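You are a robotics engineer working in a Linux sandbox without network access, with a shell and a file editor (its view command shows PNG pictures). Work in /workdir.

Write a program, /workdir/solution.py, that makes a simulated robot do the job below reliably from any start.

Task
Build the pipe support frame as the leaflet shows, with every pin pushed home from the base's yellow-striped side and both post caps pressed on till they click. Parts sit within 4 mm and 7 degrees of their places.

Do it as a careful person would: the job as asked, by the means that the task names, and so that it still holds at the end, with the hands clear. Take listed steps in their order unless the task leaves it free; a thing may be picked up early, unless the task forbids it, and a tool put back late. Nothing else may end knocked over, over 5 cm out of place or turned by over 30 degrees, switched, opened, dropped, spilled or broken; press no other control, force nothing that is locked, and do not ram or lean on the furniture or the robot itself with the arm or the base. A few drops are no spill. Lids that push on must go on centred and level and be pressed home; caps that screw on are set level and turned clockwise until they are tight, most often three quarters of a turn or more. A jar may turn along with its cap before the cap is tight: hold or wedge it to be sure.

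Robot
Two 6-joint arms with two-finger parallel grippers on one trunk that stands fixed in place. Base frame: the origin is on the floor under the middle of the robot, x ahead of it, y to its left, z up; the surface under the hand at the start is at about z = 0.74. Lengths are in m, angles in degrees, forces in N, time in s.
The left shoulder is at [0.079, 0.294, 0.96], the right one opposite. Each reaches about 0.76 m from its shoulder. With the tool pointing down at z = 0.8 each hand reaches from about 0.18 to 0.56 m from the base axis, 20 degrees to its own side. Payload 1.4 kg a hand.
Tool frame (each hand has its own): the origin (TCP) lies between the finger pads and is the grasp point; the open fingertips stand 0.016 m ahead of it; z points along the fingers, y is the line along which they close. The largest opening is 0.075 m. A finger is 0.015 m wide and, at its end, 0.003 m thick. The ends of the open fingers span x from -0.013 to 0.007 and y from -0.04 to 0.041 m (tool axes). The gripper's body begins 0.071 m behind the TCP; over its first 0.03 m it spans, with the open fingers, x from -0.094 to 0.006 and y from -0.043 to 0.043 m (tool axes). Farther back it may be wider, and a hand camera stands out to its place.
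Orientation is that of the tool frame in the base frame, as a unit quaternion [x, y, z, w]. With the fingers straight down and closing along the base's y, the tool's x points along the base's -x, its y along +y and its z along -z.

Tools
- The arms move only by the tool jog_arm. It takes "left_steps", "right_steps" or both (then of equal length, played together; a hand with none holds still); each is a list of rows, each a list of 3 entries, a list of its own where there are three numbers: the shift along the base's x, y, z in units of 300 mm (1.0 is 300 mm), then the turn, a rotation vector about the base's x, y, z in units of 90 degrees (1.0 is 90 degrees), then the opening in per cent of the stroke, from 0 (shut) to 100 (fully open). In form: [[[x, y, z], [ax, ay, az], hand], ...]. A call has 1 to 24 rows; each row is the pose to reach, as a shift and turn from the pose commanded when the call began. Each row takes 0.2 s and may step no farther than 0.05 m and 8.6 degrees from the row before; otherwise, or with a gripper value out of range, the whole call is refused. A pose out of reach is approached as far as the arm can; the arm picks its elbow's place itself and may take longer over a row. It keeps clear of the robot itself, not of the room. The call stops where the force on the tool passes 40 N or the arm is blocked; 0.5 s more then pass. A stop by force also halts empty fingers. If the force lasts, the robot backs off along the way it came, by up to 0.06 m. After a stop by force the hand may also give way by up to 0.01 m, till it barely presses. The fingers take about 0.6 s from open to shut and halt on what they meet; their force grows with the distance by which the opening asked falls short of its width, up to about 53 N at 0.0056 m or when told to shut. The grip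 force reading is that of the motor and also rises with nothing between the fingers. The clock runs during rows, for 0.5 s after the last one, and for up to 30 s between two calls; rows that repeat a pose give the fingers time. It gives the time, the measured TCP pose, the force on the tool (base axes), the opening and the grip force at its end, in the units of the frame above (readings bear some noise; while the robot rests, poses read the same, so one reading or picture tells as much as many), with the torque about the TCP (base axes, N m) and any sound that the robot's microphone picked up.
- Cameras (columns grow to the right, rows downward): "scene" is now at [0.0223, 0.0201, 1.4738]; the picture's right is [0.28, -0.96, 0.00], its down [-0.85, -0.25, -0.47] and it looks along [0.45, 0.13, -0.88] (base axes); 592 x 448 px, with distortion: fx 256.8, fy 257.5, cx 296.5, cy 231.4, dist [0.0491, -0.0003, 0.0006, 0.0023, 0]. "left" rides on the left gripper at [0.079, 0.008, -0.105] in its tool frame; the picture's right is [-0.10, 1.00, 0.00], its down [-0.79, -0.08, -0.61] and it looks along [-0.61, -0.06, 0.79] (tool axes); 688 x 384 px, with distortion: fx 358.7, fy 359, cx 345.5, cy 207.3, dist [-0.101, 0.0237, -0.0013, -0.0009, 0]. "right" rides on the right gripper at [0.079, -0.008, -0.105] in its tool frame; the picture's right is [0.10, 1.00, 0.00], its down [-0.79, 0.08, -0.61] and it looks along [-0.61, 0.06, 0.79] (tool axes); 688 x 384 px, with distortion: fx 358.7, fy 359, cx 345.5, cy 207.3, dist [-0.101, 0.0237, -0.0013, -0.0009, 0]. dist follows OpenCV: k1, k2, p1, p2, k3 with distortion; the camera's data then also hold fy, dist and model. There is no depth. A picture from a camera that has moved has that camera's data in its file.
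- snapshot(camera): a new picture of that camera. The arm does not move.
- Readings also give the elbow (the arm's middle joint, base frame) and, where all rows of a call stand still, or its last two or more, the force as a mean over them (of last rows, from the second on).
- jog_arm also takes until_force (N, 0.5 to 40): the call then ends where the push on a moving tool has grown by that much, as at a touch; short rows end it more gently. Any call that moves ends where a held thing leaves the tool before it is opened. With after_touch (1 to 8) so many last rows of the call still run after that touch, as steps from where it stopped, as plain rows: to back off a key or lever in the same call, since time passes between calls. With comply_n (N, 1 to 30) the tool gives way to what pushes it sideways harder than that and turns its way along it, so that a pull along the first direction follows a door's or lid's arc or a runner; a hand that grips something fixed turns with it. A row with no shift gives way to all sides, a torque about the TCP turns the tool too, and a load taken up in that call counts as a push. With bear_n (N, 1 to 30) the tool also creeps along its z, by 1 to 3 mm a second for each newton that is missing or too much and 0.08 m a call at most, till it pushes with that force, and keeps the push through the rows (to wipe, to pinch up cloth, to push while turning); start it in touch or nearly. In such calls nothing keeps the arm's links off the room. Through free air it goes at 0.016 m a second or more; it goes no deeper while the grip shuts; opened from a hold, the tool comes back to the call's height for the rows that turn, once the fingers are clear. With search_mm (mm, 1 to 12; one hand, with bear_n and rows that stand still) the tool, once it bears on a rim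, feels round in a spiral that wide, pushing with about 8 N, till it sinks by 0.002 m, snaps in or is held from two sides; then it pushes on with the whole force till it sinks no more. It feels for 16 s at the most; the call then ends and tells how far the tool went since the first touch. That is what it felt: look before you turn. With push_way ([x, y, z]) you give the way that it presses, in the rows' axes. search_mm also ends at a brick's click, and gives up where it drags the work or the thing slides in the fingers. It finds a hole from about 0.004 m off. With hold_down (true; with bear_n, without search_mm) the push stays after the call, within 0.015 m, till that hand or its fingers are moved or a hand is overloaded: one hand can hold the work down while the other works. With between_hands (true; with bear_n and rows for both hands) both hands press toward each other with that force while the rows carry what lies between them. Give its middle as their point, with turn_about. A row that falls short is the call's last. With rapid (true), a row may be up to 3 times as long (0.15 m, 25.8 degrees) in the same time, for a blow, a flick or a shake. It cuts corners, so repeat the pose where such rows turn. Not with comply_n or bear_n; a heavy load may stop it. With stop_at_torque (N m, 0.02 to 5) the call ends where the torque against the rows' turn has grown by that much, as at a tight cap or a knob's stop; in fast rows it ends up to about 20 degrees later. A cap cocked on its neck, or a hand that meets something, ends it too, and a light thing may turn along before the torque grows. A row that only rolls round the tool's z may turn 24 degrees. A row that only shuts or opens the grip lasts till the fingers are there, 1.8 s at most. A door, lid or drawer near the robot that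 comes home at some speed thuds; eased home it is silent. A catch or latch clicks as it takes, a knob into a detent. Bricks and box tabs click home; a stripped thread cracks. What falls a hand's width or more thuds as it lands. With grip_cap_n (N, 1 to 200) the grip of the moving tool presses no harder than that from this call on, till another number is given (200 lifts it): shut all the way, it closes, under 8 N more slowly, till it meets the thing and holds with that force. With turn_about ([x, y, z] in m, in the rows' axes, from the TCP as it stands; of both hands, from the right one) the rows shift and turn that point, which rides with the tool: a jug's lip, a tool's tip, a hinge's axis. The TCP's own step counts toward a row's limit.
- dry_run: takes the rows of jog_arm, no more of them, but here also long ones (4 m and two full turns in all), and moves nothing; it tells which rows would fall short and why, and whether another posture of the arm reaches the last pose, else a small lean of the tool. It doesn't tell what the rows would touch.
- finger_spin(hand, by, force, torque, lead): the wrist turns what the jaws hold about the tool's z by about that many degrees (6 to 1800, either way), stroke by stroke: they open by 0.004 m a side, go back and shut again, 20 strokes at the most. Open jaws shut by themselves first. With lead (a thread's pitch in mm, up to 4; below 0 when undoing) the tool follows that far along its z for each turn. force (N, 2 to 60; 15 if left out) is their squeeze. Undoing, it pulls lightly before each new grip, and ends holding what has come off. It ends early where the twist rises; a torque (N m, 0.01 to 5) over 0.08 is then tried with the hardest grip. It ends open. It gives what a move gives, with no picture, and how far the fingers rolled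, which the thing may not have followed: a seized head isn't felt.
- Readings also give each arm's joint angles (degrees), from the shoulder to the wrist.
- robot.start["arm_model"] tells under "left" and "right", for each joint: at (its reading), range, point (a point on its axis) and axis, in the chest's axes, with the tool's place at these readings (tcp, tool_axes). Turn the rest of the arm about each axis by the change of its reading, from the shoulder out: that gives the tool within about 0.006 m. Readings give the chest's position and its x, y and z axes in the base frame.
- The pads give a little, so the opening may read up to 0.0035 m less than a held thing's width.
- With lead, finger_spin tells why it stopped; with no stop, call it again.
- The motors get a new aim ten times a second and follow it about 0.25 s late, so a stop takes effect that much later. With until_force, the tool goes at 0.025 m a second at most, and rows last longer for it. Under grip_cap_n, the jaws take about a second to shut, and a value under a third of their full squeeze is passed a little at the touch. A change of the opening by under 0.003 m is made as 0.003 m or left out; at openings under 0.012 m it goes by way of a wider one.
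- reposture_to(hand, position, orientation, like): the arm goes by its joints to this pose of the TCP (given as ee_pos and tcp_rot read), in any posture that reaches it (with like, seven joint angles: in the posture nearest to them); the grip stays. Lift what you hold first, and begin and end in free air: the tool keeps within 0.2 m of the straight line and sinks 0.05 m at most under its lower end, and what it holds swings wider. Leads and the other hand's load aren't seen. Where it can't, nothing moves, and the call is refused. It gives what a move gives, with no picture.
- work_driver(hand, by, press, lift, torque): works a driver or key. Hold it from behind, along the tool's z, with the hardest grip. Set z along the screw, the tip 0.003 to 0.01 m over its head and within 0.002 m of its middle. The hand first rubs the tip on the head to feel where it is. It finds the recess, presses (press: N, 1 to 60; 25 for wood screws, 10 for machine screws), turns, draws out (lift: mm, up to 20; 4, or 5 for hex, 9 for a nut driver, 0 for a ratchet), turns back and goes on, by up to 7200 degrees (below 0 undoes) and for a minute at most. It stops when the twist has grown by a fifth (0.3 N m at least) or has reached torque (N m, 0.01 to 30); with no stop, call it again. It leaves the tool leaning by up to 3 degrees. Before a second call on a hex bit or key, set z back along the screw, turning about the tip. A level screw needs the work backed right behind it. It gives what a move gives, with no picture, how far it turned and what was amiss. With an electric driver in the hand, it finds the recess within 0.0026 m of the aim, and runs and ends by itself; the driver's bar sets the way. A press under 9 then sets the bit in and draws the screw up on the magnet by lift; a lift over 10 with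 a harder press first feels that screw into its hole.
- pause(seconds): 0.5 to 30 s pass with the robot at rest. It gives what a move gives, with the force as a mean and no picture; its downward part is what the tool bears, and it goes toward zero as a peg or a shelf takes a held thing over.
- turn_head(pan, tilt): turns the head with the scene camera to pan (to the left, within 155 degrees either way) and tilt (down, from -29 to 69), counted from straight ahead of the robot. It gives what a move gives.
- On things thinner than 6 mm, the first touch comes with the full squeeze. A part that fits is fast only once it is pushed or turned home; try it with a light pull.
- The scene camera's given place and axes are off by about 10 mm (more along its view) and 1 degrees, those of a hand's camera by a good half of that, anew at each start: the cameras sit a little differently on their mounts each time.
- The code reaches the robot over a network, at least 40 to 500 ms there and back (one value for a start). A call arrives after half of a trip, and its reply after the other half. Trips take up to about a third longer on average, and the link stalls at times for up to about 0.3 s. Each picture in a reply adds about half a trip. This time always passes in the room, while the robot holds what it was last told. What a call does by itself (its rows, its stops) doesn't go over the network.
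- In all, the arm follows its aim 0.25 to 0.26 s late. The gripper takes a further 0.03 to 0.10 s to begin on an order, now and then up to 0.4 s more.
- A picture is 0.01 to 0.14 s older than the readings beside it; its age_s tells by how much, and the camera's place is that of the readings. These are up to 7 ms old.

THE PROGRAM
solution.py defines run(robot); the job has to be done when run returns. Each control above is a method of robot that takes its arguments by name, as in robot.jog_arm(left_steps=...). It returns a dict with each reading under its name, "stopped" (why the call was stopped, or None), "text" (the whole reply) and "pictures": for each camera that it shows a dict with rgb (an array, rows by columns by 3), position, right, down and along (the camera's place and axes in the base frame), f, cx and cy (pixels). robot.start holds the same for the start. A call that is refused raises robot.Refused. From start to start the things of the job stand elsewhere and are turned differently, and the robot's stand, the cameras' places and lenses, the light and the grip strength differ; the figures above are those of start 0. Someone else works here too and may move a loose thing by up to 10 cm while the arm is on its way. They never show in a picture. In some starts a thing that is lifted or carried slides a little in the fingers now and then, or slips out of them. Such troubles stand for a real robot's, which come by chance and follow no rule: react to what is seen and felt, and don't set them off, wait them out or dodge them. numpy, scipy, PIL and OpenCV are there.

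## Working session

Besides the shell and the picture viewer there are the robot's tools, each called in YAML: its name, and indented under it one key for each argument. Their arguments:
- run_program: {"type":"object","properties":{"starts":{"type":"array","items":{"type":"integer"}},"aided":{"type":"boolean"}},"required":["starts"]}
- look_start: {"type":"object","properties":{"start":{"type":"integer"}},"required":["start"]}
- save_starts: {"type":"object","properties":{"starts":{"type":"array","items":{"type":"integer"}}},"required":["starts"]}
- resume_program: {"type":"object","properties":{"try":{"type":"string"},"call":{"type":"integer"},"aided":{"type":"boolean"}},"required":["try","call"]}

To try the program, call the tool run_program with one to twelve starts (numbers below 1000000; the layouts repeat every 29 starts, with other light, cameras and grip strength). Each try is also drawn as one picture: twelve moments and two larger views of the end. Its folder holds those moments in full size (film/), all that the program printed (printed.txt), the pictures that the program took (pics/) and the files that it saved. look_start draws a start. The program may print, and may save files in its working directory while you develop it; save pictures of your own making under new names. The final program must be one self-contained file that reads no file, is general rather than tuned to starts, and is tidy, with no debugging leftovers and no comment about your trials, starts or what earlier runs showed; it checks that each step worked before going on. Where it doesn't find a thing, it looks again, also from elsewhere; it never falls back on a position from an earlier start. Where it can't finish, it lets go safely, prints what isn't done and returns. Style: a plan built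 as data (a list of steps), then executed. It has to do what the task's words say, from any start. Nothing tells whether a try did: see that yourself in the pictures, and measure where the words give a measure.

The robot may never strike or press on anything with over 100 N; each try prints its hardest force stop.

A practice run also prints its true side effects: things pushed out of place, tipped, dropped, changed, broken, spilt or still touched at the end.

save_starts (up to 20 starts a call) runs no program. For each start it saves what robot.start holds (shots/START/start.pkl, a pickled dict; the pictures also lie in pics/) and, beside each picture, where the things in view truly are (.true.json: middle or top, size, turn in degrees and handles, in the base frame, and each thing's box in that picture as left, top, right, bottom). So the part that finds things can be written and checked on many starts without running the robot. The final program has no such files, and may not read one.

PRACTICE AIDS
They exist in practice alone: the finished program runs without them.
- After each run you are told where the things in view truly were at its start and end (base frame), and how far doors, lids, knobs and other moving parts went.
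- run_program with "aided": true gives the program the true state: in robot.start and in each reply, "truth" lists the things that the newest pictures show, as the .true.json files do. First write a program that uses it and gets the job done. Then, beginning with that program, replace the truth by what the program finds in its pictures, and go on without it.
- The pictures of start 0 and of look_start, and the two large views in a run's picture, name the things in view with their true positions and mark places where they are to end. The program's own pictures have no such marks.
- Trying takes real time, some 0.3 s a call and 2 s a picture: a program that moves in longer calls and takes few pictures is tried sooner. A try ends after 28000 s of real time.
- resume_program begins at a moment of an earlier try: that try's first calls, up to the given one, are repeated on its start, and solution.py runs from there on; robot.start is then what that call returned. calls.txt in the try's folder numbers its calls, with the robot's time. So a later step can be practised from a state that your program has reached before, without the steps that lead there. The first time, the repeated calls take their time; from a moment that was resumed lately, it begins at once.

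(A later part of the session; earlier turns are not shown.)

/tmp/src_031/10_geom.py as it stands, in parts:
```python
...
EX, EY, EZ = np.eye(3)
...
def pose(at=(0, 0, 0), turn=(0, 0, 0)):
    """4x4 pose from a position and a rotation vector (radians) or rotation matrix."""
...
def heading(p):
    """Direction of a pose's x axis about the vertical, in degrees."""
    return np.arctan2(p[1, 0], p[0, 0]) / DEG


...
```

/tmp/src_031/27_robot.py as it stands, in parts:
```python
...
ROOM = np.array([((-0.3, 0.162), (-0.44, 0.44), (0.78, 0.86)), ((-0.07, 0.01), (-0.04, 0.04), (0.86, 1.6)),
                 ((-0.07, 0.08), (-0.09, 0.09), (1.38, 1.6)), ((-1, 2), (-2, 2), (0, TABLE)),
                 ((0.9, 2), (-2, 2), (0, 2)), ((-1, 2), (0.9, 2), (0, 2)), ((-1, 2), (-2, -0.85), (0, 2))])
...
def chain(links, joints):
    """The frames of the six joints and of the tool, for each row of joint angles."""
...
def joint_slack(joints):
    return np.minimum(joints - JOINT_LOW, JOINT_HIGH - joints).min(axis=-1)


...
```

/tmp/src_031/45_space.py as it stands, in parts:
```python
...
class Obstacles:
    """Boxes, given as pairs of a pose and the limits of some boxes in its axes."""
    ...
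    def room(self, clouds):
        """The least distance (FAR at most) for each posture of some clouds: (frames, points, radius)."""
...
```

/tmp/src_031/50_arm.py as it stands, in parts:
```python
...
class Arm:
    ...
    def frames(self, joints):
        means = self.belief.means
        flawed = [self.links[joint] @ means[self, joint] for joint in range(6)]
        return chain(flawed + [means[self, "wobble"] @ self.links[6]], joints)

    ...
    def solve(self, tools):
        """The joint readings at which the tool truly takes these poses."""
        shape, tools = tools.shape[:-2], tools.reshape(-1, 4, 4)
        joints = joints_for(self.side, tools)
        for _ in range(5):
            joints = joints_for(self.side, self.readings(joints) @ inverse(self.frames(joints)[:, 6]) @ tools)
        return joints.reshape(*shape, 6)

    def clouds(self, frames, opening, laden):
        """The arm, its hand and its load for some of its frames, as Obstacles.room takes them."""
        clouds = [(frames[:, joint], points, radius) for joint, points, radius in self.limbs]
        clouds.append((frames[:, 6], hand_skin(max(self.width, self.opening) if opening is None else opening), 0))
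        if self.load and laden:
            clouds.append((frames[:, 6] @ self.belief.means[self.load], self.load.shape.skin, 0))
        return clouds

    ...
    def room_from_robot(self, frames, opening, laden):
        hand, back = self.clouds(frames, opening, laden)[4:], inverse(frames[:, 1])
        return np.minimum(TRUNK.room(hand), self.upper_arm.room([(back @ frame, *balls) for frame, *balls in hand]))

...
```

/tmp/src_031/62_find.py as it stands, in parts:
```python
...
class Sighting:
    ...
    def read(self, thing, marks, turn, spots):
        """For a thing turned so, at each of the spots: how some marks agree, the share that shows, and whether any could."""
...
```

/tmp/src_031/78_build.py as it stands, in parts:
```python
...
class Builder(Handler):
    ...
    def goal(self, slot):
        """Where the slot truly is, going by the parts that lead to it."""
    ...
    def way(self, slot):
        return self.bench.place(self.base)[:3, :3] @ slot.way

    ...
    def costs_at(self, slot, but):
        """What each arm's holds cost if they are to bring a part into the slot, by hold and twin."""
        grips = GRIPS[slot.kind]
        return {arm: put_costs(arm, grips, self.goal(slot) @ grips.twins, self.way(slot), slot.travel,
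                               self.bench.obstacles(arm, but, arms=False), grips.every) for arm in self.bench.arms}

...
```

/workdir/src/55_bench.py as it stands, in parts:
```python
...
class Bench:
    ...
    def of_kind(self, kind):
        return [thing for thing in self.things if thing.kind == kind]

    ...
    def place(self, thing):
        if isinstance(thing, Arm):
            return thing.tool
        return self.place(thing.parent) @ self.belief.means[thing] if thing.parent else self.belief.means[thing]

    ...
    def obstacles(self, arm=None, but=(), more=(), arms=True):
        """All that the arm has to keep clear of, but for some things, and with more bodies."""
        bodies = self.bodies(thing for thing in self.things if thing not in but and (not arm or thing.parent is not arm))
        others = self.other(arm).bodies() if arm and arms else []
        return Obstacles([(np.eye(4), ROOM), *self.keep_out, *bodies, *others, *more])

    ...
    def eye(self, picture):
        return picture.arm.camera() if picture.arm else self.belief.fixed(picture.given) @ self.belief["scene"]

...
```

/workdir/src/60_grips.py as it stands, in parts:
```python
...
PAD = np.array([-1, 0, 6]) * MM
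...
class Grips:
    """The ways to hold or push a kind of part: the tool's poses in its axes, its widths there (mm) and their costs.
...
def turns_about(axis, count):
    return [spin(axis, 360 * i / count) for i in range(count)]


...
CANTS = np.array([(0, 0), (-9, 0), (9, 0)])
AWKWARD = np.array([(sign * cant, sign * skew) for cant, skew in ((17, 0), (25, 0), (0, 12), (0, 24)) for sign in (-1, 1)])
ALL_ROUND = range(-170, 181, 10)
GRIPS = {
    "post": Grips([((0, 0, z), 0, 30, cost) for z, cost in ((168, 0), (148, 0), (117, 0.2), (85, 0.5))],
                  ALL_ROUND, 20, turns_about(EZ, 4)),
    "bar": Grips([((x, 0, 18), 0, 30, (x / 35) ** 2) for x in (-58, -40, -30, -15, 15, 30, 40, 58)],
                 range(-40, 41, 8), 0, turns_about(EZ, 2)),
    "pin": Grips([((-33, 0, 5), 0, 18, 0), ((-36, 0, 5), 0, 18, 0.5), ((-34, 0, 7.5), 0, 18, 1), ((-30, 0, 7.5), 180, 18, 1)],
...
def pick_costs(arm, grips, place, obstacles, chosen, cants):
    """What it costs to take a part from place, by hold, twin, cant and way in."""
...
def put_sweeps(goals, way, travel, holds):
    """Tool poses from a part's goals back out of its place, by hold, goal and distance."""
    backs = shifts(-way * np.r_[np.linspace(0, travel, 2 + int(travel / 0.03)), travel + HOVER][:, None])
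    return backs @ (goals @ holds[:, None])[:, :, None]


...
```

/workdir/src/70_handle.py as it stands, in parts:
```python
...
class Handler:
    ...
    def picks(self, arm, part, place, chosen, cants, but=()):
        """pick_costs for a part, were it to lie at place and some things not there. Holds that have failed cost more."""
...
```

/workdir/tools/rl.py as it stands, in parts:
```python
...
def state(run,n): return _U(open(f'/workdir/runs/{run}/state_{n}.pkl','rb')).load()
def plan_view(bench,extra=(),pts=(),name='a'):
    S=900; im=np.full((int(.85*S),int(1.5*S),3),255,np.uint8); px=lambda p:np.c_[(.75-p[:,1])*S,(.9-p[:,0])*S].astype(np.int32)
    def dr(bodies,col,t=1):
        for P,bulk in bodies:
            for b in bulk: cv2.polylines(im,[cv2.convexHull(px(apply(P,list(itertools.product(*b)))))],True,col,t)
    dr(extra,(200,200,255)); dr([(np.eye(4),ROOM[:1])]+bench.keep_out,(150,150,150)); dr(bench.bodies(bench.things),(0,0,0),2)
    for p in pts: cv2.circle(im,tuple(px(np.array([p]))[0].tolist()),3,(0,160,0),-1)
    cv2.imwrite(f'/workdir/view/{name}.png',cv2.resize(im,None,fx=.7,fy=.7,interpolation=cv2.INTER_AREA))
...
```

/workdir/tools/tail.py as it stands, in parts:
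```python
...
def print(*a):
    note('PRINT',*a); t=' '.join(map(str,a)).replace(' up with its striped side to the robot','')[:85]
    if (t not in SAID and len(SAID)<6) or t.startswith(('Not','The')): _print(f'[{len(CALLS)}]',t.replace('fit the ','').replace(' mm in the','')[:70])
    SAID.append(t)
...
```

```bash
cd /workdir && cat > /tmp/a.py <<'E'
exec(open('tools/rl.py').read())
b,loc=state('038_start355',754); bench=b.bench
part=[p for p in bench.of_kind('cradle') if p.loose][0]
P=bench.place(part); print(np.round(P,3))
plan_view(bench)
for pl,bulk in bench.keep_out: print('keep',np.round(pl[:3,3],3),round(heading(pl)),np.round(bulk*1000).tolist())
g=GRIPS['cradle']
for arm in bench.arms:
    for name,c in (('level',CANTS),('awk',AWKWARD)):
        costs=b.picks(arm,part,P,g.every,c)
        print(arm.name,name,np.isfinite(costs).sum(),costs.min())
        free=pick_costs(arm,g,P,Obstacles([(np.eye(4),ROOM)]),g.every,c)
        m=free.min(axis=(1,2,3)); print('  no obst',[(i//36,ALL_ROUND[i%36],round(m[i],1)) for i in np.flatnonzero(np.isfinite(m))])
print(ROOM)
E
tools/py /tmp/a.py; cat tools/flip.py tools/mc.py
```

```text
[[ 0.9 -0.   0.4  0.6]
 [ 0.4 -0.  -0.9  0.1]
 [ 0.   1.  -0.   0.8]
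 [ 0.   0.   0.   1. ]]
keep [0. 0. 0.] 0 [[[0.0, 1000.0], [497.0, 1000.0], [740.0, 800.0]], [[350.0, 1000.0], [647.0, 1000.0], [740.0, 1040.0]]]
left level 0 inf
  no obst []
left awk 0 inf
  no obst [(np.int64(1), 130, np.float64(9.4)), (np.int64(1), 140, np.float64(6.6))]
right level 0 inf
  no obst []
right awk 0 inf
  no obst []
[[[-0.3  0.2]
  [-0.4  0.4]
  [ 0.8  0.9]]

 [[-0.1  0. ]
  [-0.   0. ]
  [ 0.9  1.6]]

 [[-0.1  0.1]
  [-0.1  0.1]
  [ 1.4  1.6]]

 [[-1.   2. ]
  [-2.   2. ]
  [ 0.   0.7]]

 [[ 0.9  2. ]
  [-2.   2. ]
  [ 0.   2. ]]

 [[-1.   2. ]
  [ 0.9  2. ]
  [ 0.   2. ]]

 [[-1.   2. ]
  [-2.  -0.8]
  [ 0.   2. ]]]
import sys; sys.path.insert(0,'tools')
from scn import *
rng=np.random.default_rng(int(sys.argv[1])); kind=sys.argv[2]
def trial(rest):
    B,_=state('031_start321',975); b=B.bench
    for a in b.arms:
        if a.load: b.lose(a.load)
        a.joints=a.command=a.solve(a.parking); a.width=75
    slot=[s for s in B.slots if s.kind==kind][-1]; i=B.slots.index(slot)
    for s in B.slots[i:]:
        if s.part: b.lose(s.part); s.part=None
    while True:
        P=shift(rng.uniform(.22,.6),rng.uniform(-.5,.42),TABLE)@spin(EZ,rng.uniform(0,360))@RESTS[kind][rest]
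        part=Thing(kind)
        if b.obstacles().room([(P[None]@shift(z=0),part.shape.skin[apply(P,part.shape.skin)[:,2]>TABLE+.012],0)])[0]>0.011: break
    b.put(part,None,P,spread(1,1)); log=[]
    def take(g): log.append(f'{g.arm.name[0]}{g.hold//len(ALL_ROUND)}/{ALL_ROUND[g.hold%len(ALL_ROUND)]}'); B.g=g
    def set_down(arm,place): b.put(part,None,place,spread(1,1)); log.append('t%.0f'%np.degrees(np.arccos(place[2,2].clip(-1,1))))
    B.take=take; B.set_down=set_down; B.close_on=lambda g:log.append('drag'); b.look=lambda *a:None
    for a in b.arms: a.glide=a.set_grip=lambda *a,**k:None; a.withdraw=lambda:None
    t=time.time()
    try: B.fetch(slot)
    except Setback as e: log.append('FAIL '+str(e))
    print(kind,rest,(P[:2,3]*1000).round(),*log,'%.0fs'%(time.time()-t),flush=True)
for rest in range(1,len(RESTS[kind])):
    for k in range(4): trial(rest)
# moved parts: which can't be taken?  mc.py first last
import sys; sys.path.insert(0,'tools')
from scn import *
rng=np.random.default_rng(1); bad=[]; tot=Counter()
def setup(n):
    B=scene(n); b=B.bench; mid=np.mean([b.place(r)[1,3] for r in b.of_kind('rack')]); side=np.sign(mid)
    site=flat_pose(0.445,mid+side*0.03,-90-8*side); b.put(B.base,None,site,spread(1,1))
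    return B,b
if __name__=='__main__':
  for n in range(int(sys.argv[1]),int(sys.argv[2])):
    B,b=setup(n); loose=[t for t in b.things if t.loose]; homes={t:b.place(t) for t in loose}
    for t in loose: b.lose(t)
    for part in loose:
        if part.kind=='pin': continue
        for k in range(6):
            a=rng.uniform(0,2*np.pi); r=rng.uniform(.05,.1); P=shift(r*np.cos(a),r*np.sin(a))@homes[part]@spin(EZ,rng.uniform(-25,25))
            b.put(part,None,P,spread(1,1))
            if b.gap_to_fixtures(part,P)>0.01 and b.table_room(apply(P,part.shape.skin)).min()>0.0:
                tot[part.kind]+=1
                if not B.choose(part,cants=CANTS):
                    st=bool(B.choose(part,cants=STEEP_CANTS))
                    bad.append((n,part.kind,P)); print(n,part.kind,(P[:2,3]*1000).round(),round(heading(P)),'gap %.0f'%(b.gap_to_fixtures(part,P)*1000),'steep',st,flush=True)
            b.lose(part)
  print(tot); pickle.dump(bad,open(f'/tmp/bad_{sys.argv[1]}.pkl','wb'))
```

View /workdir/view/a.png

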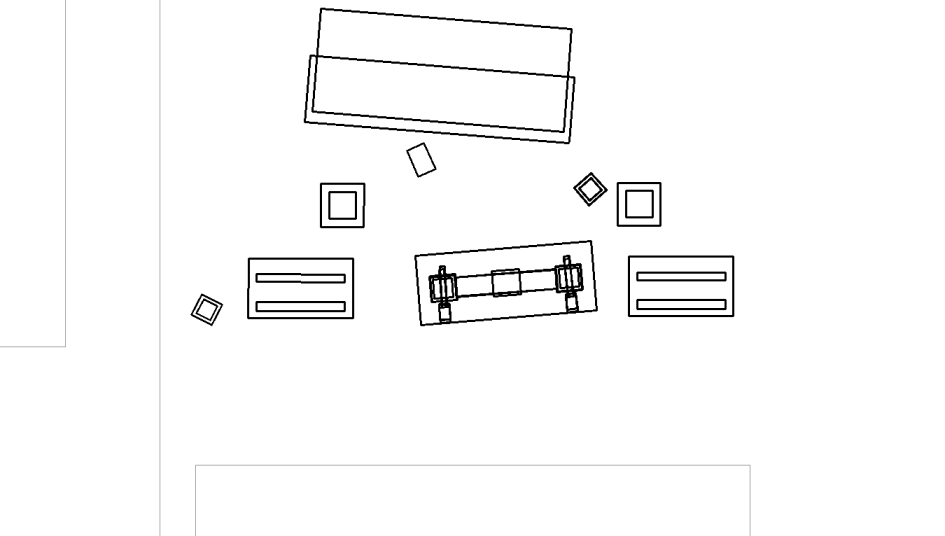

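```bash
cd /workdir && for d in runs/0{22,23,24,25,26,27,28,29,30,31,38}_*; do [ -f $d/notes.txt ] || continue; awk -v d=${d#runs/} '/ take /{t=$0} /pinch/{p=$0} /travel/{tr=$0} /left the tool/&&/!!/{print d, $1, "|", t, "|", p, "|", tr, "|", ($0~/thud/?"thud":"")}' $d/notes.txt; done | sed 's/  */ /g; s/cost [0-9.]* //; s/twin.*way [0-9]//' | cut -c1-200; ls -d runs/0{22,23,24,25,26,27,28,29,30,31,38}_* | wc -l; tools/n 038_start353 575 760 | cut -c1-170 | grep -v "travel" | head -70
```

```text
024_start256 [807] | [793] take left bar hold 32 [-30. 0. 18.] lean 40  | | [794] travel left [0.232, 0.224, 0.812] | 
029_start1044 [221] | [210] take left post hold 15 [ 0. 0. 168.] lean 20  | | [210] travel left [0.229, 0.06, 0.96] | 
030_start1053 [818] | [803] take right bar hold 50 [15. 0. 18.] lean 8  | | [804] travel right [0.216, -0.256, 0.813] | 
031_start320 [208] | [191] take right post hold 16 [ 0. 0. 168.] lean 30  | | [195] travel right [0.594, -0.334, 0.956] | 
031_start321 [974] | [953] take right cap hold 15 [ 0. 0. 18.] lean 20  | | [971] travel right [0.456, -0.215, 0.977] | thud
031_start322 [558] | [543] take right bar hold 50 [15. 0. 18.] lean 8  | | [557] travel right [0.25, -0.126, 0.782] | 
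038_start353 [584] | [571] take right bar hold 38 [-15. 0. 18.] lean 0  | [582] pinch right 29.9 | [571] travel right [0.25, -0.204, 0.814] | 
038_start353 [734] | [718] take left bar hold 49 [15. 0. 18.] lean 0  | [728] pinch left 29.9 | [731] travel left [0.25, 0.334, 0.784] | 
038_start353 [1070] | [1058] take left bar hold 49 [15. 0. 18.] lean 0  | [1068] pinch left 29.9 | [1058] travel left [0.249, 0.395, 0.814] | 
038_start355 [745] | [730] take left cradle hold 21 [ 0. 0. 20.] lean 40  | [740] pinch left 38.5 | [743] travel left [0.45, -0.049, 0.956] | thud
038_start358 [520] | [506] take right bar hold 14 [-40. 0. 18.] lean 16  | [516] pinch right 29.9 | [519] travel right [0.441, -0.059, 0.978] | thud
57
[582]   pinch right 29.9
[584] !! ['stopped in row 5 (right hand): the held thing left the tool; the commanded pose is now the measured one']
[585] PRINT fit the lower crossbar: stopped in row 5 (right hand): the held thing left the tool; the commanded pose is now the measured one
[588]   search 588 bar new FOUND c0 [0.256, -0.224, 0.74] y88 t0 n421 sup 0.79 sur 5 col 1.00 sh 1.00 ok | [0.252, -0.224, 0.74] y92 t0 n420 sup 0.78 sur 2 col 1.00 sh 1.
[588] peer_at bar [0.252, -0.223, 0.74]
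[591]   search 591 bar old FOUND c1 [0.252, -0.22, 0.74] y92 t0 n319 sup 0.76 sur 1 col 1.00 sh 0.96 ok | [0.256, -0.22, 0.74] y88 t0 n319 sup 0.76 sur 4 col 1.00 sh 0.96
[591] mount ======== lower crossbar
[591] take left bar cost 3.0 hold 49 [15.  0. 18.] lean 0 twin 1 cant 1 way 0
[602]   pinch left 29.9
[605] set_down bar [0.25, 0.32, 0.74]
[614]   probe -> short -2.1 side [ 1.5 -0.3  0. ]
[618] take left bar cost 0.9 hold 49 [15.  0. 18.] lean 0 twin 0 cant 0 way 0
[626]   pinch left 29.9
[629] set_down bar [0.25, 0.32, 0.74]
[639]   probe -> short -0.9 side [-0.5  0.3  0. ]
[643] take left bar cost 0.9 hold 49 [15.  0. 18.] lean 0 twin 1 cant 0 way 0
[653]   pinch left 29.9
[656] set_down bar [0.25, 0.32, 0.74]
[664]   probe -> short -1.0 side [ 1.8  0.8 -0. ]
[668] take left bar cost 0.9 hold 49 [15.  0. 18.] lean 0 twin 0 cant 0 way 0
[676]   pinch left 29.9
[679] set_down bar [0.25, 0.32, 0.74]
[690]   probe -> short -0.9 side [-0.6  0.1  0. ]
[694] take left bar cost 0.9 hold 49 [15.  0. 18.] lean 0 twin 1 cant 0 way 0
[703]   pinch left 29.9
[706] set_down bar [0.25, 0.32, 0.74]
[714]   probe -> short -0.6 side [ 0.6 -0.3  0. ]
[718] take left bar cost 0.9 hold 49 [15.  0. 18.] lean 0 twin 0 cant 0 way 0
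[728]   pinch left 29.9
[731] set_down bar [0.25, 0.32, 0.74]
[734] !! ['stopped in row 15 (left hand): the held thing left the tool; the commanded pose is now the measured one']
[735] PRINT fit the lower crossbar: stopped in row 15 (left hand): the held thing left the tool; the commanded pose is now the measured one
[738]   search 738 bar new FOUND c0 [0.248, 0.372, 0.74] y88 t0 n420 sup 0.75 sur 1 col 0.98 sh 1.00 ok | [0.244, 0.372, 0.74] y84 t0 n420 sup 0.75 sur 2 col 0.98 sh 1.00
[738] peer_at bar [0.246, 0.37, 0.74]
[741]   search 741 bar old FOUND c1 [0.244, 0.372, 0.74] y88 t0 n333 sup 0.77 sur 1 col 0.97 sh 0.82 ok | [0.244, 0.372, 0.74] y80 t0 n333 sup 0.77 sur 4 col 0.97 sh 0.82
[741] mount ======== lower crossbar
[741] take right bar cost 0.9 hold 38 [-15.   0.  18.] lean 0 twin 0 cant 0 way 0
[745] PRINT fit the lower crossbar: a bar isn't where it was
[749]   review bar [0.251, -0.221, 0.741] -1 -> -2 [-0.28  1.  ]
[749]   search 749 bar new FOUND c0 [0.2, -0.244, 0.74] y88 t0 n219 sup 0.76 sur 1 col 1.00 sh 0.65 ok | [0.196, -0.248, 0.74] y92 t0 n219 sup 0.76 sur 3 col 1.00 sh 0.67
[749] peer_at bar [0.251, -0.221, 0.741]
[751]   search 751 bar old FOUND c1 [0.2, -0.248, 0.74] y88 t0 n267 sup 0.84 sur 2 col 0.86 sh 0.69 ok | [0.196, -0.244, 0.74] y96 t0 n267 sup 0.84 sur 4 col 0.86 sh 0.69
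[751] mount ======== lower crossbar
[751] take left bar cost 0.9 hold 49 [15.  0. 18.] lean 0 twin 0 cant 0 way 0ls: cannot access 'runs/025_*': No such file or directory
ls: cannot access 'runs/026_*': No such file or directory
ls: cannot access 'runs/027_*': No such file or directory
```

```bash
cd /workdir && tools/n 038_start353 500 1200 | cut -c1-150 | grep -E "mount|take|set_down|PRINT|drag|ease|haul" | sed 's/  */ /g' | awk '{print}' | head -90; grep -E "ease|haul" runs/038_start353/notes.txt | head
```

```text
[506] set_down bar [0.25, -0.22, 0.74]
[519] take right bar cost 0.9 hold 38 [-15. 0. 18.] lean 0 twin 0 cant 0 way 0
[533] set_down bar [0.25, -0.22, 0.74]
[547] take right bar cost 0.9 hold 38 [-15. 0. 18.] lean 0 twin 0 cant 0 way 0
[558] set_down bar [0.25, -0.22, 0.74]
[571] take right bar cost 0.9 hold 38 [-15. 0. 18.] lean 0 twin 0 cant 0 way 0
[585] PRINT fit the lower crossbar: stopped in row 5 (right hand): the held thing left the tool; the commanded pose is now the measured one
[591] mount ======== lower crossbar
[591] take left bar cost 3.0 hold 49 [15. 0. 18.] lean 0 twin 1 cant 1 way 0
[605] set_down bar [0.25, 0.32, 0.74]
[618] take left bar cost 0.9 hold 49 [15. 0. 18.] lean 0 twin 0 cant 0 way 0
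[629] set_down bar [0.25, 0.32, 0.74]
[643] take left bar cost 0.9 hold 49 [15. 0. 18.] lean 0 twin 1 cant 0 way 0
[656] set_down bar [0.25, 0.32, 0.74]
[668] take left bar cost 0.9 hold 49 [15. 0. 18.] lean 0 twin 0 cant 0 way 0
[679] set_down bar [0.25, 0.32, 0.74]
[694] take left bar cost 0.9 hold 49 [15. 0. 18.] lean 0 twin 1 cant 0 way 0
[706] set_down bar [0.25, 0.32, 0.74]
[718] take left bar cost 0.9 hold 49 [15. 0. 18.] lean 0 twin 0 cant 0 way 0
[731] set_down bar [0.25, 0.32, 0.74]
[735] PRINT fit the lower crossbar: stopped in row 15 (left hand): the held thing left the tool; the commanded pose is now the measured one
[741] mount ======== lower crossbar
[741] take right bar cost 0.9 hold 38 [-15. 0. 18.] lean 0 twin 0 cant 0 way 0
[745] PRINT fit the lower crossbar: a bar isn't where it was
[751] mount ======== lower crossbar
[751] take left bar cost 0.9 hold 49 [15. 0. 18.] lean 0 twin 0 cant 0 way 0
[766] set_down bar [0.25, 0.38, 0.74]
[781] take left bar cost 0.9 hold 49 [15. 0. 18.] lean 0 twin 1 cant 0 way 0
[796] set_down bar [0.25, 0.38, 0.74]
[808] take left bar cost 0.9 hold 49 [15. 0. 18.] lean 0 twin 0 cant 0 way 0
[824] set_down bar [0.25, 0.38, 0.74]
[838] take left bar cost 0.9 hold 49 [15. 0. 18.] lean 0 twin 1 cant 0 way 0
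[853] set_down bar [0.25, 0.38, 0.74]
[865] take left bar cost 0.9 hold 49 [15. 0. 18.] lean 0 twin 0 cant 0 way 0
[881] set_down bar [0.25, 0.38, 0.74]
[895] take left bar cost 0.9 hold 49 [15. 0. 18.] lean 0 twin 1 cant 0 way 0
[912] set_down bar [0.25, 0.38, 0.74]
[924] PRINT fit the lower crossbar: no bar can be taken
[927] mount ======== lower crossbar
[927] take left bar cost 0.9 hold 49 [15. 0. 18.] lean 0 twin 0 cant 0 way 0
[938] set_down bar [0.25, 0.38, 0.74]
[953] take left bar cost 0.9 hold 49 [15. 0. 18.] lean 0 twin 1 cant 0 way 0
[966] set_down bar [0.25, 0.38, 0.74]
[978] take left bar cost 0.9 hold 49 [15. 0. 18.] lean 0 twin 0 cant 0 way 0
[991] set_down bar [0.25, 0.38, 0.74]
[1006] take left bar cost 0.9 hold 49 [15. 0. 18.] lean 0 twin 1 cant 0 way 0
[1020] set_down bar [0.25, 0.38, 0.74]
[1032] take left bar cost 0.9 hold 49 [15. 0. 18.] lean 0 twin 0 cant 0 way 0
[1044] set_down bar [0.25, 0.38, 0.74]
[1058] take left bar cost 0.9 hold 49 [15. 0. 18.] lean 0 twin 1 cant 0 way 0
[1071] PRINT fit the lower crossbar: stopped in row 7 (left hand): the held thing left the tool; the commanded pose is now the measured one
[1077] mount ======== lower crossbar
[1077] take left bar cost 3.1 hold 14 [-40. 0. 18.] lean 16 twin 0 cant 0 way 0
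[1129] mount ======== cradle on the lower crossbar
[1129] take left cradle cost 2.9 hold 54 [ 0. 0. 27.] lean 10 twin 1 cant 0 way 0
[1169] mount ======== pin at 135 mm in the left post
[1169] take left pin cost 4.9 hold 28 [-34. 0. 7.5] lean 10 twin 0 cant 0 way 0
[65]   ease -> [0.373, 0.046, 0.74] -89 inf
[65]   ease -> [0.445, 0.064, 0.74] -98 5.8
[122] haul ======== [0.373, 0.046, 0.74] -89 to [0.445, 0.064, 0.74] -98
[147]   haul -> [0.44, 0.065, 0.74] -98.2
```

```bash
cd /workdir && cat > /tmp/a.py <<'E'
exec(open('tools/rl.py').read())
b,loc=state('038_start353',735); bench=b.bench
plan_view(bench)
slot=[s for s in b.slots if s.kind=='bar'][0]
parts=[p for p in bench.of_kind('bar') if p.loose]
others=[p for p in bench.things if p.loose and p.kind!='bar']
g=GRIPS['bar']
ideal=b.costs_at(slot,parts+others)
for arm,c in ideal.items():
    m=c.min(axis=1); print(arm.name,[(int((g.holds[i]@pose(PAD))[0,3]*1000),-40+8*(i%11),round(m[i],1)) for i in np.flatnonzero(np.isfinite(m))])
print(np.round(bench.place(b.base)[:3,3]*1000),heading(bench.place(b.base)))
E
tools/py /tmp/a.py
```

```text
left []
right []
[438.  66. 740.] -97.83055377161736
```

View /workdir/view/a.png

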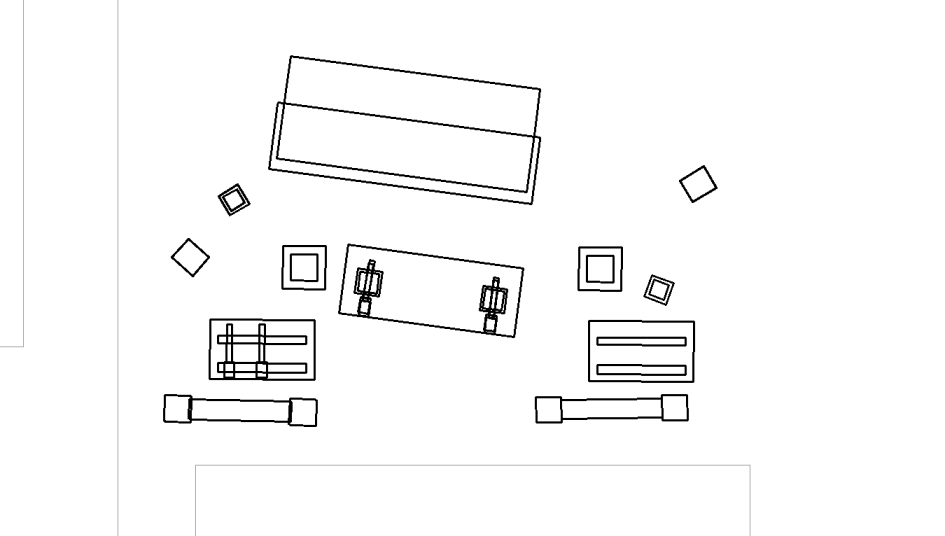

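```bash
cd /workdir && cat > /tmp/a.py <<'E'
exec(open('tools/rl.py').read())
b,loc=state('038_start353',735); bench=b.bench
slot=[s for s in b.slots if s.kind=='bar'][0]
parts=[p for p in bench.of_kind('bar') if p.loose]
others=[p for p in bench.things if p.loose and p.kind!='bar']
g=Grips([((x, 0, 18), 0, 30, (x / 35) ** 2) for x in (-65,-58,-50, -40, -30, -15, 15, 30, 40, 50, 58,65)], range(-40, 41, 4), 0, turns_about(EZ, 2))
for arm in bench.arms:
    ob=bench.obstacles(arm,parts+others,arms=False)
    sw=put_sweeps(b.goal(slot)@g.twins,b.way(slot),slot.travel,g.holds)
    for h in range(len(g.holds)):
        for t in range(2):
            J=arm.solve(sw[h,t]); sl=joint_slack(J)
            if sl.min()>-1:
                r=arm.room(ob,J,38,False); true=arm.frames(J)
                ro=ob.room(arm.clouds(true,38,False)); rr=arm.room_from_robot(true,38,False); ra=arm.room_from_robot(chain(arm.links,J),38,False)
                if r.min()>-0.002: print(arm.name,int((g.holds[h]@pose(PAD))[0,3]*1000),-40+4*(h%21),t,'slack %.1f@%d j%s'%(sl.min(),sl.argmin(),J[sl.argmin()].round(0)),'room %.1f obst %.1f@%d robot %.1f@%d read %.1f'%(r.min()*1e3,ro.min()*1e3,ro.argmin(),rr.min()*1e3,rr.argmin(),ra.min()*1e3))
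E
tools/py /tmp/a.py; cat src/27_robot.py | head -116
```

```text
left -65 -28 1 slack 1.8@0 j[ 26.  39.  93.  39.  65. 116.] room 6.5 obst 6.5@0 robot 50.0@0 read 50.0
left -65 -24 1 slack 1.1@0 j[ 27.  39.  91.  42.  68. 117.] room 9.7 obst 9.7@4 robot 50.0@0 read 50.0
left -65 -20 1 slack 0.4@0 j[ 28.  39.  88.  45.  72. 118.] room 10.1 obst 10.1@4 robot 50.0@0 read 50.0
left -65 -16 1 slack -0.5@0 j[ 30.  40.  86.  48.  76. 119.] room 10.2 obst 10.2@0 robot 50.0@0 read 50.0
left -65 0 0 slack -0.5@6 j[ 30.  39.  52.  89.  91. -62.] room 5.5 obst 5.5@0 robot 50.0@0 read 50.0
left -65 4 0 slack 1.5@6 j[ 28.  37.  55.  86.  87. -64.] room 2.3 obst 2.3@0 robot 50.0@0 read 50.0
left -65 8 0 slack 3.4@6 j[ 27.  35.  57.  85.  84. -65.] room -0.8 obst -0.8@0 robot 50.0@0 read 50.0
left -58 -28 1 slack 2.8@0 j[ 25.  39.  93.  39.  64. 115.] room -0.2 obst -0.2@0 robot 50.0@0 read 50.0
left -58 -24 1 slack 2.1@0 j[ 26.  39.  91.  42.  68. 116.] room 10.0 obst 10.0@0 robot 50.0@0 read 50.0
left -58 -20 1 slack 1.3@0 j[ 28.  39.  89.  45.  72. 117.] room 13.1 obst 13.1@0 robot 50.0@0 read 50.0
left -58 -16 1 slack 0.4@0 j[ 29.  39.  87.  48.  76. 118.] room 10.2 obst 10.2@0 robot 50.0@0 read 50.0
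left -58 -12 1 slack -0.6@0 j[ 30.  40.  84.  51.  80. 119.] room 6.6 obst 6.6@0 robot 50.0@0 read 50.0
left -58 4 0 slack 1.0@6 j[ 29.  38.  53.  87.  87. -63.] room 1.8 obst 1.8@0 robot 50.0@0 read 50.0
left -58 8 0 slack 3.1@6 j[ 28.  36.  56.  85.  84. -64.] room -1.4 obst -1.4@0 robot 50.0@0 read 50.0
left -50 -24 1 slack 3.2@0 j[ 25.  38.  92.  42.  68. 115.] room 2.7 obst 2.7@0 robot 50.0@0 read 50.0
left -50 -20 1 slack 2.4@0 j[ 27.  38.  90.  45.  72. 116.] room 13.1 obst 13.1@0 robot 50.0@0 read 50.0
left -50 -16 1 slack 1.4@0 j[ 28.  39.  87.  48.  76. 117.] room 10.2 obst 10.2@0 robot 50.0@0 read 50.0
left -50 -12 1 slack 0.4@0 j[ 29.  39.  85.  51.  80. 118.] room 6.6 obst 6.6@0 robot 50.0@0 read 50.0
left -50 -8 1 slack -0.8@0 j[ 31.  40.  82.  54.  84. 119.] room 2.5 obst 2.5@0 robot 50.0@0 read 50.0
left -50 4 0 slack 0.4@6 j[ 30.  39.  52.  88.  87. -62.] room 1.3 obst 1.3@0 robot 50.0@0 read 50.0
left -40 -20 1 slack 3.7@0 j[ 25.  38.  91.  45.  72. 114.] room 5.2 obst 5.2@0 robot 50.0@0 read 50.0
left -40 -16 1 slack 2.7@0 j[ 27.  38.  88.  48.  76. 115.] room 9.9 obst 9.9@0 robot 50.0@0 read 50.0
left -40 -12 1 slack 1.6@0 j[ 28.  39.  86.  51.  80. 116.] room 6.7 obst 6.7@0 robot 50.0@0 read 50.0
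left -40 -8 1 slack 0.4@0 j[ 29.  40.  83.  54.  84. 118.] room 2.5 obst 2.5@0 robot 50.0@0 read 50.0
left -30 -16 1 slack 4.1@0 j[ 25.  38.  89.  48.  76. 114.] room -0.1 obst -0.1@0 robot 50.0@0 read 50.0
left -30 -12 1 slack 2.9@0 j[ 27.  38.  87.  50.  80. 115.] room 4.7 obst 4.7@0 robot 50.0@0 read 50.0
left -30 -8 1 slack 1.7@0 j[ 28.  39.  85.  53.  84. 116.] room 2.5 obst 2.5@0 robot 50.0@0 read 50.0


# ---------------------------------------------------------------- the robot's build (mm)

TABLE = 0.74
STROKE = 75
DOWN = spin(EY, 180)
REST = np.array([0, 0, 90, 0, 90, 0])
JOINT_LOW = np.array([-120, -60, 22, -88, 15, -118])
JOINT_HIGH = np.array([120, 118, 175, 88, 165, 118])
LEVERS = np.array([0.45, 0.45, 0.38, 0.28, 0.2, 0.14]) * DEG
STIFFNESS = np.array([4.7, 6, 6, 0.3, 0.3, 0.3])
FREE_LAG = np.array([0.5, 0.8, 1, 2.2, 2.2, 1.2])
MOUNTS = {"left": pose(np.array([79.25, 7.56, -105.39]) * MM, np.array([-28.46, -31.33, 91.77]) * DEG),
          "right": pose(np.array([79.25, -7.71, -103.74]) * MM, np.array([-30.57, -27.7, 81.12]) * DEG)}
FINGER_PROFILE = ((7, 16), (-3, 16), (-55, -30), (-94, -38), (-94, -56), (7, -56))
GRIPPER_BODY = (-94, 7), (-44, 44), (-88, -55)
# Limbs as (joint that carries it, end, end, radius), with the arm at rest and its shoulder on y = 0.
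LIMBS = ((1, (80, 0, 1000), (80, 0, 1224), 50), (2, (80, 0, 1224), (140, 0, 1284), 50),
         (2, (140, 0, 1284), (325, 0, 1284), 42), (3, (325, 0, 1290), (399, 0, 1345), 38),
         (4, (395, 0, 1284), (420, 0, 1284), 36), (5, (420, 0, 1284), (462, 0, 1284), 30),
         (5, (452, 0, 1250), (452, 0, 1175), 11), (5, (460, -6, 1161), (460, 6, 1161), 16),
         (5, (441, -8, 1154), (441, 8, 1154), 17))
UPPER_ARM = np.array([((32, 128), (-38, 38), (930, 1224))]) * MM
# The robot's stand, its camera pole, the table top and the room's bounds, in m.
ROOM = np.array([((-0.3, 0.162), (-0.44, 0.44), (0.78, 0.86)), ((-0.07, 0.01), (-0.04, 0.04), (0.86, 1.6)),
                 ((-0.07, 0.08), (-0.09, 0.09), (1.38, 1.6)), ((-1, 2), (-2, 2), (0, TABLE)),
                 ((0.9, 2), (-2, 2), (0, 2)), ((-1, 2), (0.9, 2), (0, 2)), ((-1, 2), (-2, -0.85), (0, 2))])
SHOULDERS = np.array([((-0.02, 0.108), (y - 0.06, y + 0.06), (0.86, 0.96)) for y in (-0.3, 0.3)])
STAND = box(*ROOM[0] / MM)


def tool_turn(yaw, pitch):
    """The tool pointing down, then pitched forward and turned about the vertical."""
    return spin(EZ, yaw) @ spin(EY, -pitch) @ DOWN


def rest_frames(side):
    """The six joints' frames (z along the axis) and the tool's, with the arm at rest; side is 1 for the left."""
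    points = (60, 0, 960), (80, 0, 960), (80, 0, 1224), (325, 0, 1284), (399, 0, 1284), (399, 0, 1284), (565.3, 0, 1240)
    turns = (spin(EX, 90 + 90 * side), *[spin(EX, -90)] * 3, spin(EX, 90 - 90 * side), spin(EY, -90 * side), spin(EY, 90))
    return np.array([shift(y=0.3 * side) @ shift(*np.array(p) * MM) @ t for p, t in zip(points, turns)])


def chain(links, joints):
    """The frames of the six joints and of the tool, for each row of joint angles."""
    angles = (np.atleast_2d(joints) - REST) * DEG
    turns = np.tile(np.eye(4), (len(angles), 6, 1, 1))
    turns[..., 0, 0] = turns[..., 1, 1] = np.cos(angles)
    turns[..., 1, 0], turns[..., 0, 1] = np.sin(angles), -np.sin(angles)
    frames = [np.eye(4)]
    for j in range(6):
        frames.append(frames[-1] @ links[j] @ turns[:, j])
    return np.stack(frames[1:] + [frames[-1] @ links[6]], axis=1)


def joints_for(side, tools):
    """Joint angles of the flawless arm for each tool pose; out of reach, the arm is stretched."""
    x, z = tools[:, :3, 0], tools[:, :3, 2]
    wrist = tools[:, :3, 3] - 0.1663 * z - 0.044 * x - [0.06, 0.3 * side, 0.96]
    out = unit(wrist * [1, 1, 0])
    pitch = np.arctan2(-z[:, 2], (z * out).sum(1))
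    sideways = np.arcsin(np.clip((z * np.cross(EZ, out)).sum(1), -1, 1))
    r, v = (wrist * out).sum(1) - 0.02 - 0.074 * np.cos(pitch), wrist[:, 2] + 0.074 * np.sin(pitch)
    upper, fore = 0.264, np.hypot(0.245, 0.06)
    bend = np.arccos(np.clip((r * r + v * v - upper ** 2 - fore ** 2) / (2 * upper * fore), -1, 1))
    shoulder = np.arctan2(r, v) - np.arctan2(fore * np.sin(bend), upper + fore * np.cos(bend))
    elbow = bend + np.arctan2(0.06, 0.245)
    level = -np.sin(pitch)[:, None] * out - np.cos(pitch)[:, None] * EZ
    roll = np.arctan2((x * np.cross(z, level)).sum(1), (x * level).sum(1))
    return np.column_stack([-side * np.arctan2(out[:, 1], out[:, 0]), shoulder, elbow,
                            pitch - shoulder - elbow + np.pi / 2, np.pi / 2 + side * sideways, -side * roll]) / DEG


def joint_slack(joints):
    return np.minimum(joints - JOINT_LOW, JOINT_HIGH - joints).min(axis=-1)


def finger_thickness(z):
    return np.interp(z, (-56, -46, -14, 16), (27, 22, 8, 3))


def hand_skin(opening):
    """Points all over the fingers and the gripper's body, in tool axes."""
    rim = np.vstack([beads(a, b, 8 if max(a[1], b[1]) > 0 else 14)[1:]
                     for a, b in zip(FINGER_PROFILE, FINGER_PROFILE[1:] + FINGER_PROFILE[:1])])
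    x, z = np.vstack([rim, [(-5, 0), (-10, -15), (-25, -18), (-10, -35), (-30, -35)]]).T
    fingers = [np.column_stack([x, side * (opening / 2 + depth * finger_thickness(z)), z])
               for side in (-1, 1) for depth in (0, 1)]
    return np.vstack(fingers + [box_edges(GRIPPER_BODY, 18), [(x, 0, -55) for x in range(-80, 0, 16)]]) * MM


@lru_cache(maxsize=None)
def hand_shape(opening):
    """The fingers as their own camera sees them, in tool axes."""
    s = Shape(2.5, ((-24, 7), (-opening / 2 - 8, opening / 2 + 8), (-3, 16)),
              ((-60, 7), (-opening / 2 - 16, opening / 2 + 16), (-30, -3)),
              ((-94, 7), (-opening / 2 - 27, opening / 2 + 27), (-56, -30)), GRIPPER_BODY)
    for side in (-1, 1):
        tip_out, tip_in, back, slope, knee, root = (
            np.array([x, side * (y + opening / 2), z]) for x, y, z in
            ((6.04, 2.9, 14.15), (6.04, 0.12, 14.15), (-5.8, -0.36, 12.63), (-40.19, 1.43, -25), (6.79, 7.37, -14),
             (6.62, 21.04, -46)))
        for a, b, out in ((tip_out, knee, side * EY), (knee, root, side * EY), (back, slope, -side * EY),
                          (tip_in, back, -side * EY), (tip_in, tip_out, (0.8, 0, 0.6))):
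            s.line(a, b, (0.6, 0, -0.8), out, cue=DARKER, kind=s.DECAL)
    return s


@lru_cache(maxsize=None)
def hand_solids(opening):
    tip = ((7, 16), (-4, 16), (7, -14), (-37, -14))
    wedge = ((7, -14), (-37, -14), (-56, -30), (7, -56), (-56, -56))
    heel = ((-50, -29), (-94, -37), (-94, -56), (-50, -56))
    return [Solid([np.array([x, side * (opening / 2 + y), z]) * MM for x, z in piece for y in (0, finger_thickness(z))])
            for side in (-1, 1) for piece in (tip, wedge, heel)] + [box(*GRIPPER_BODY)]
```

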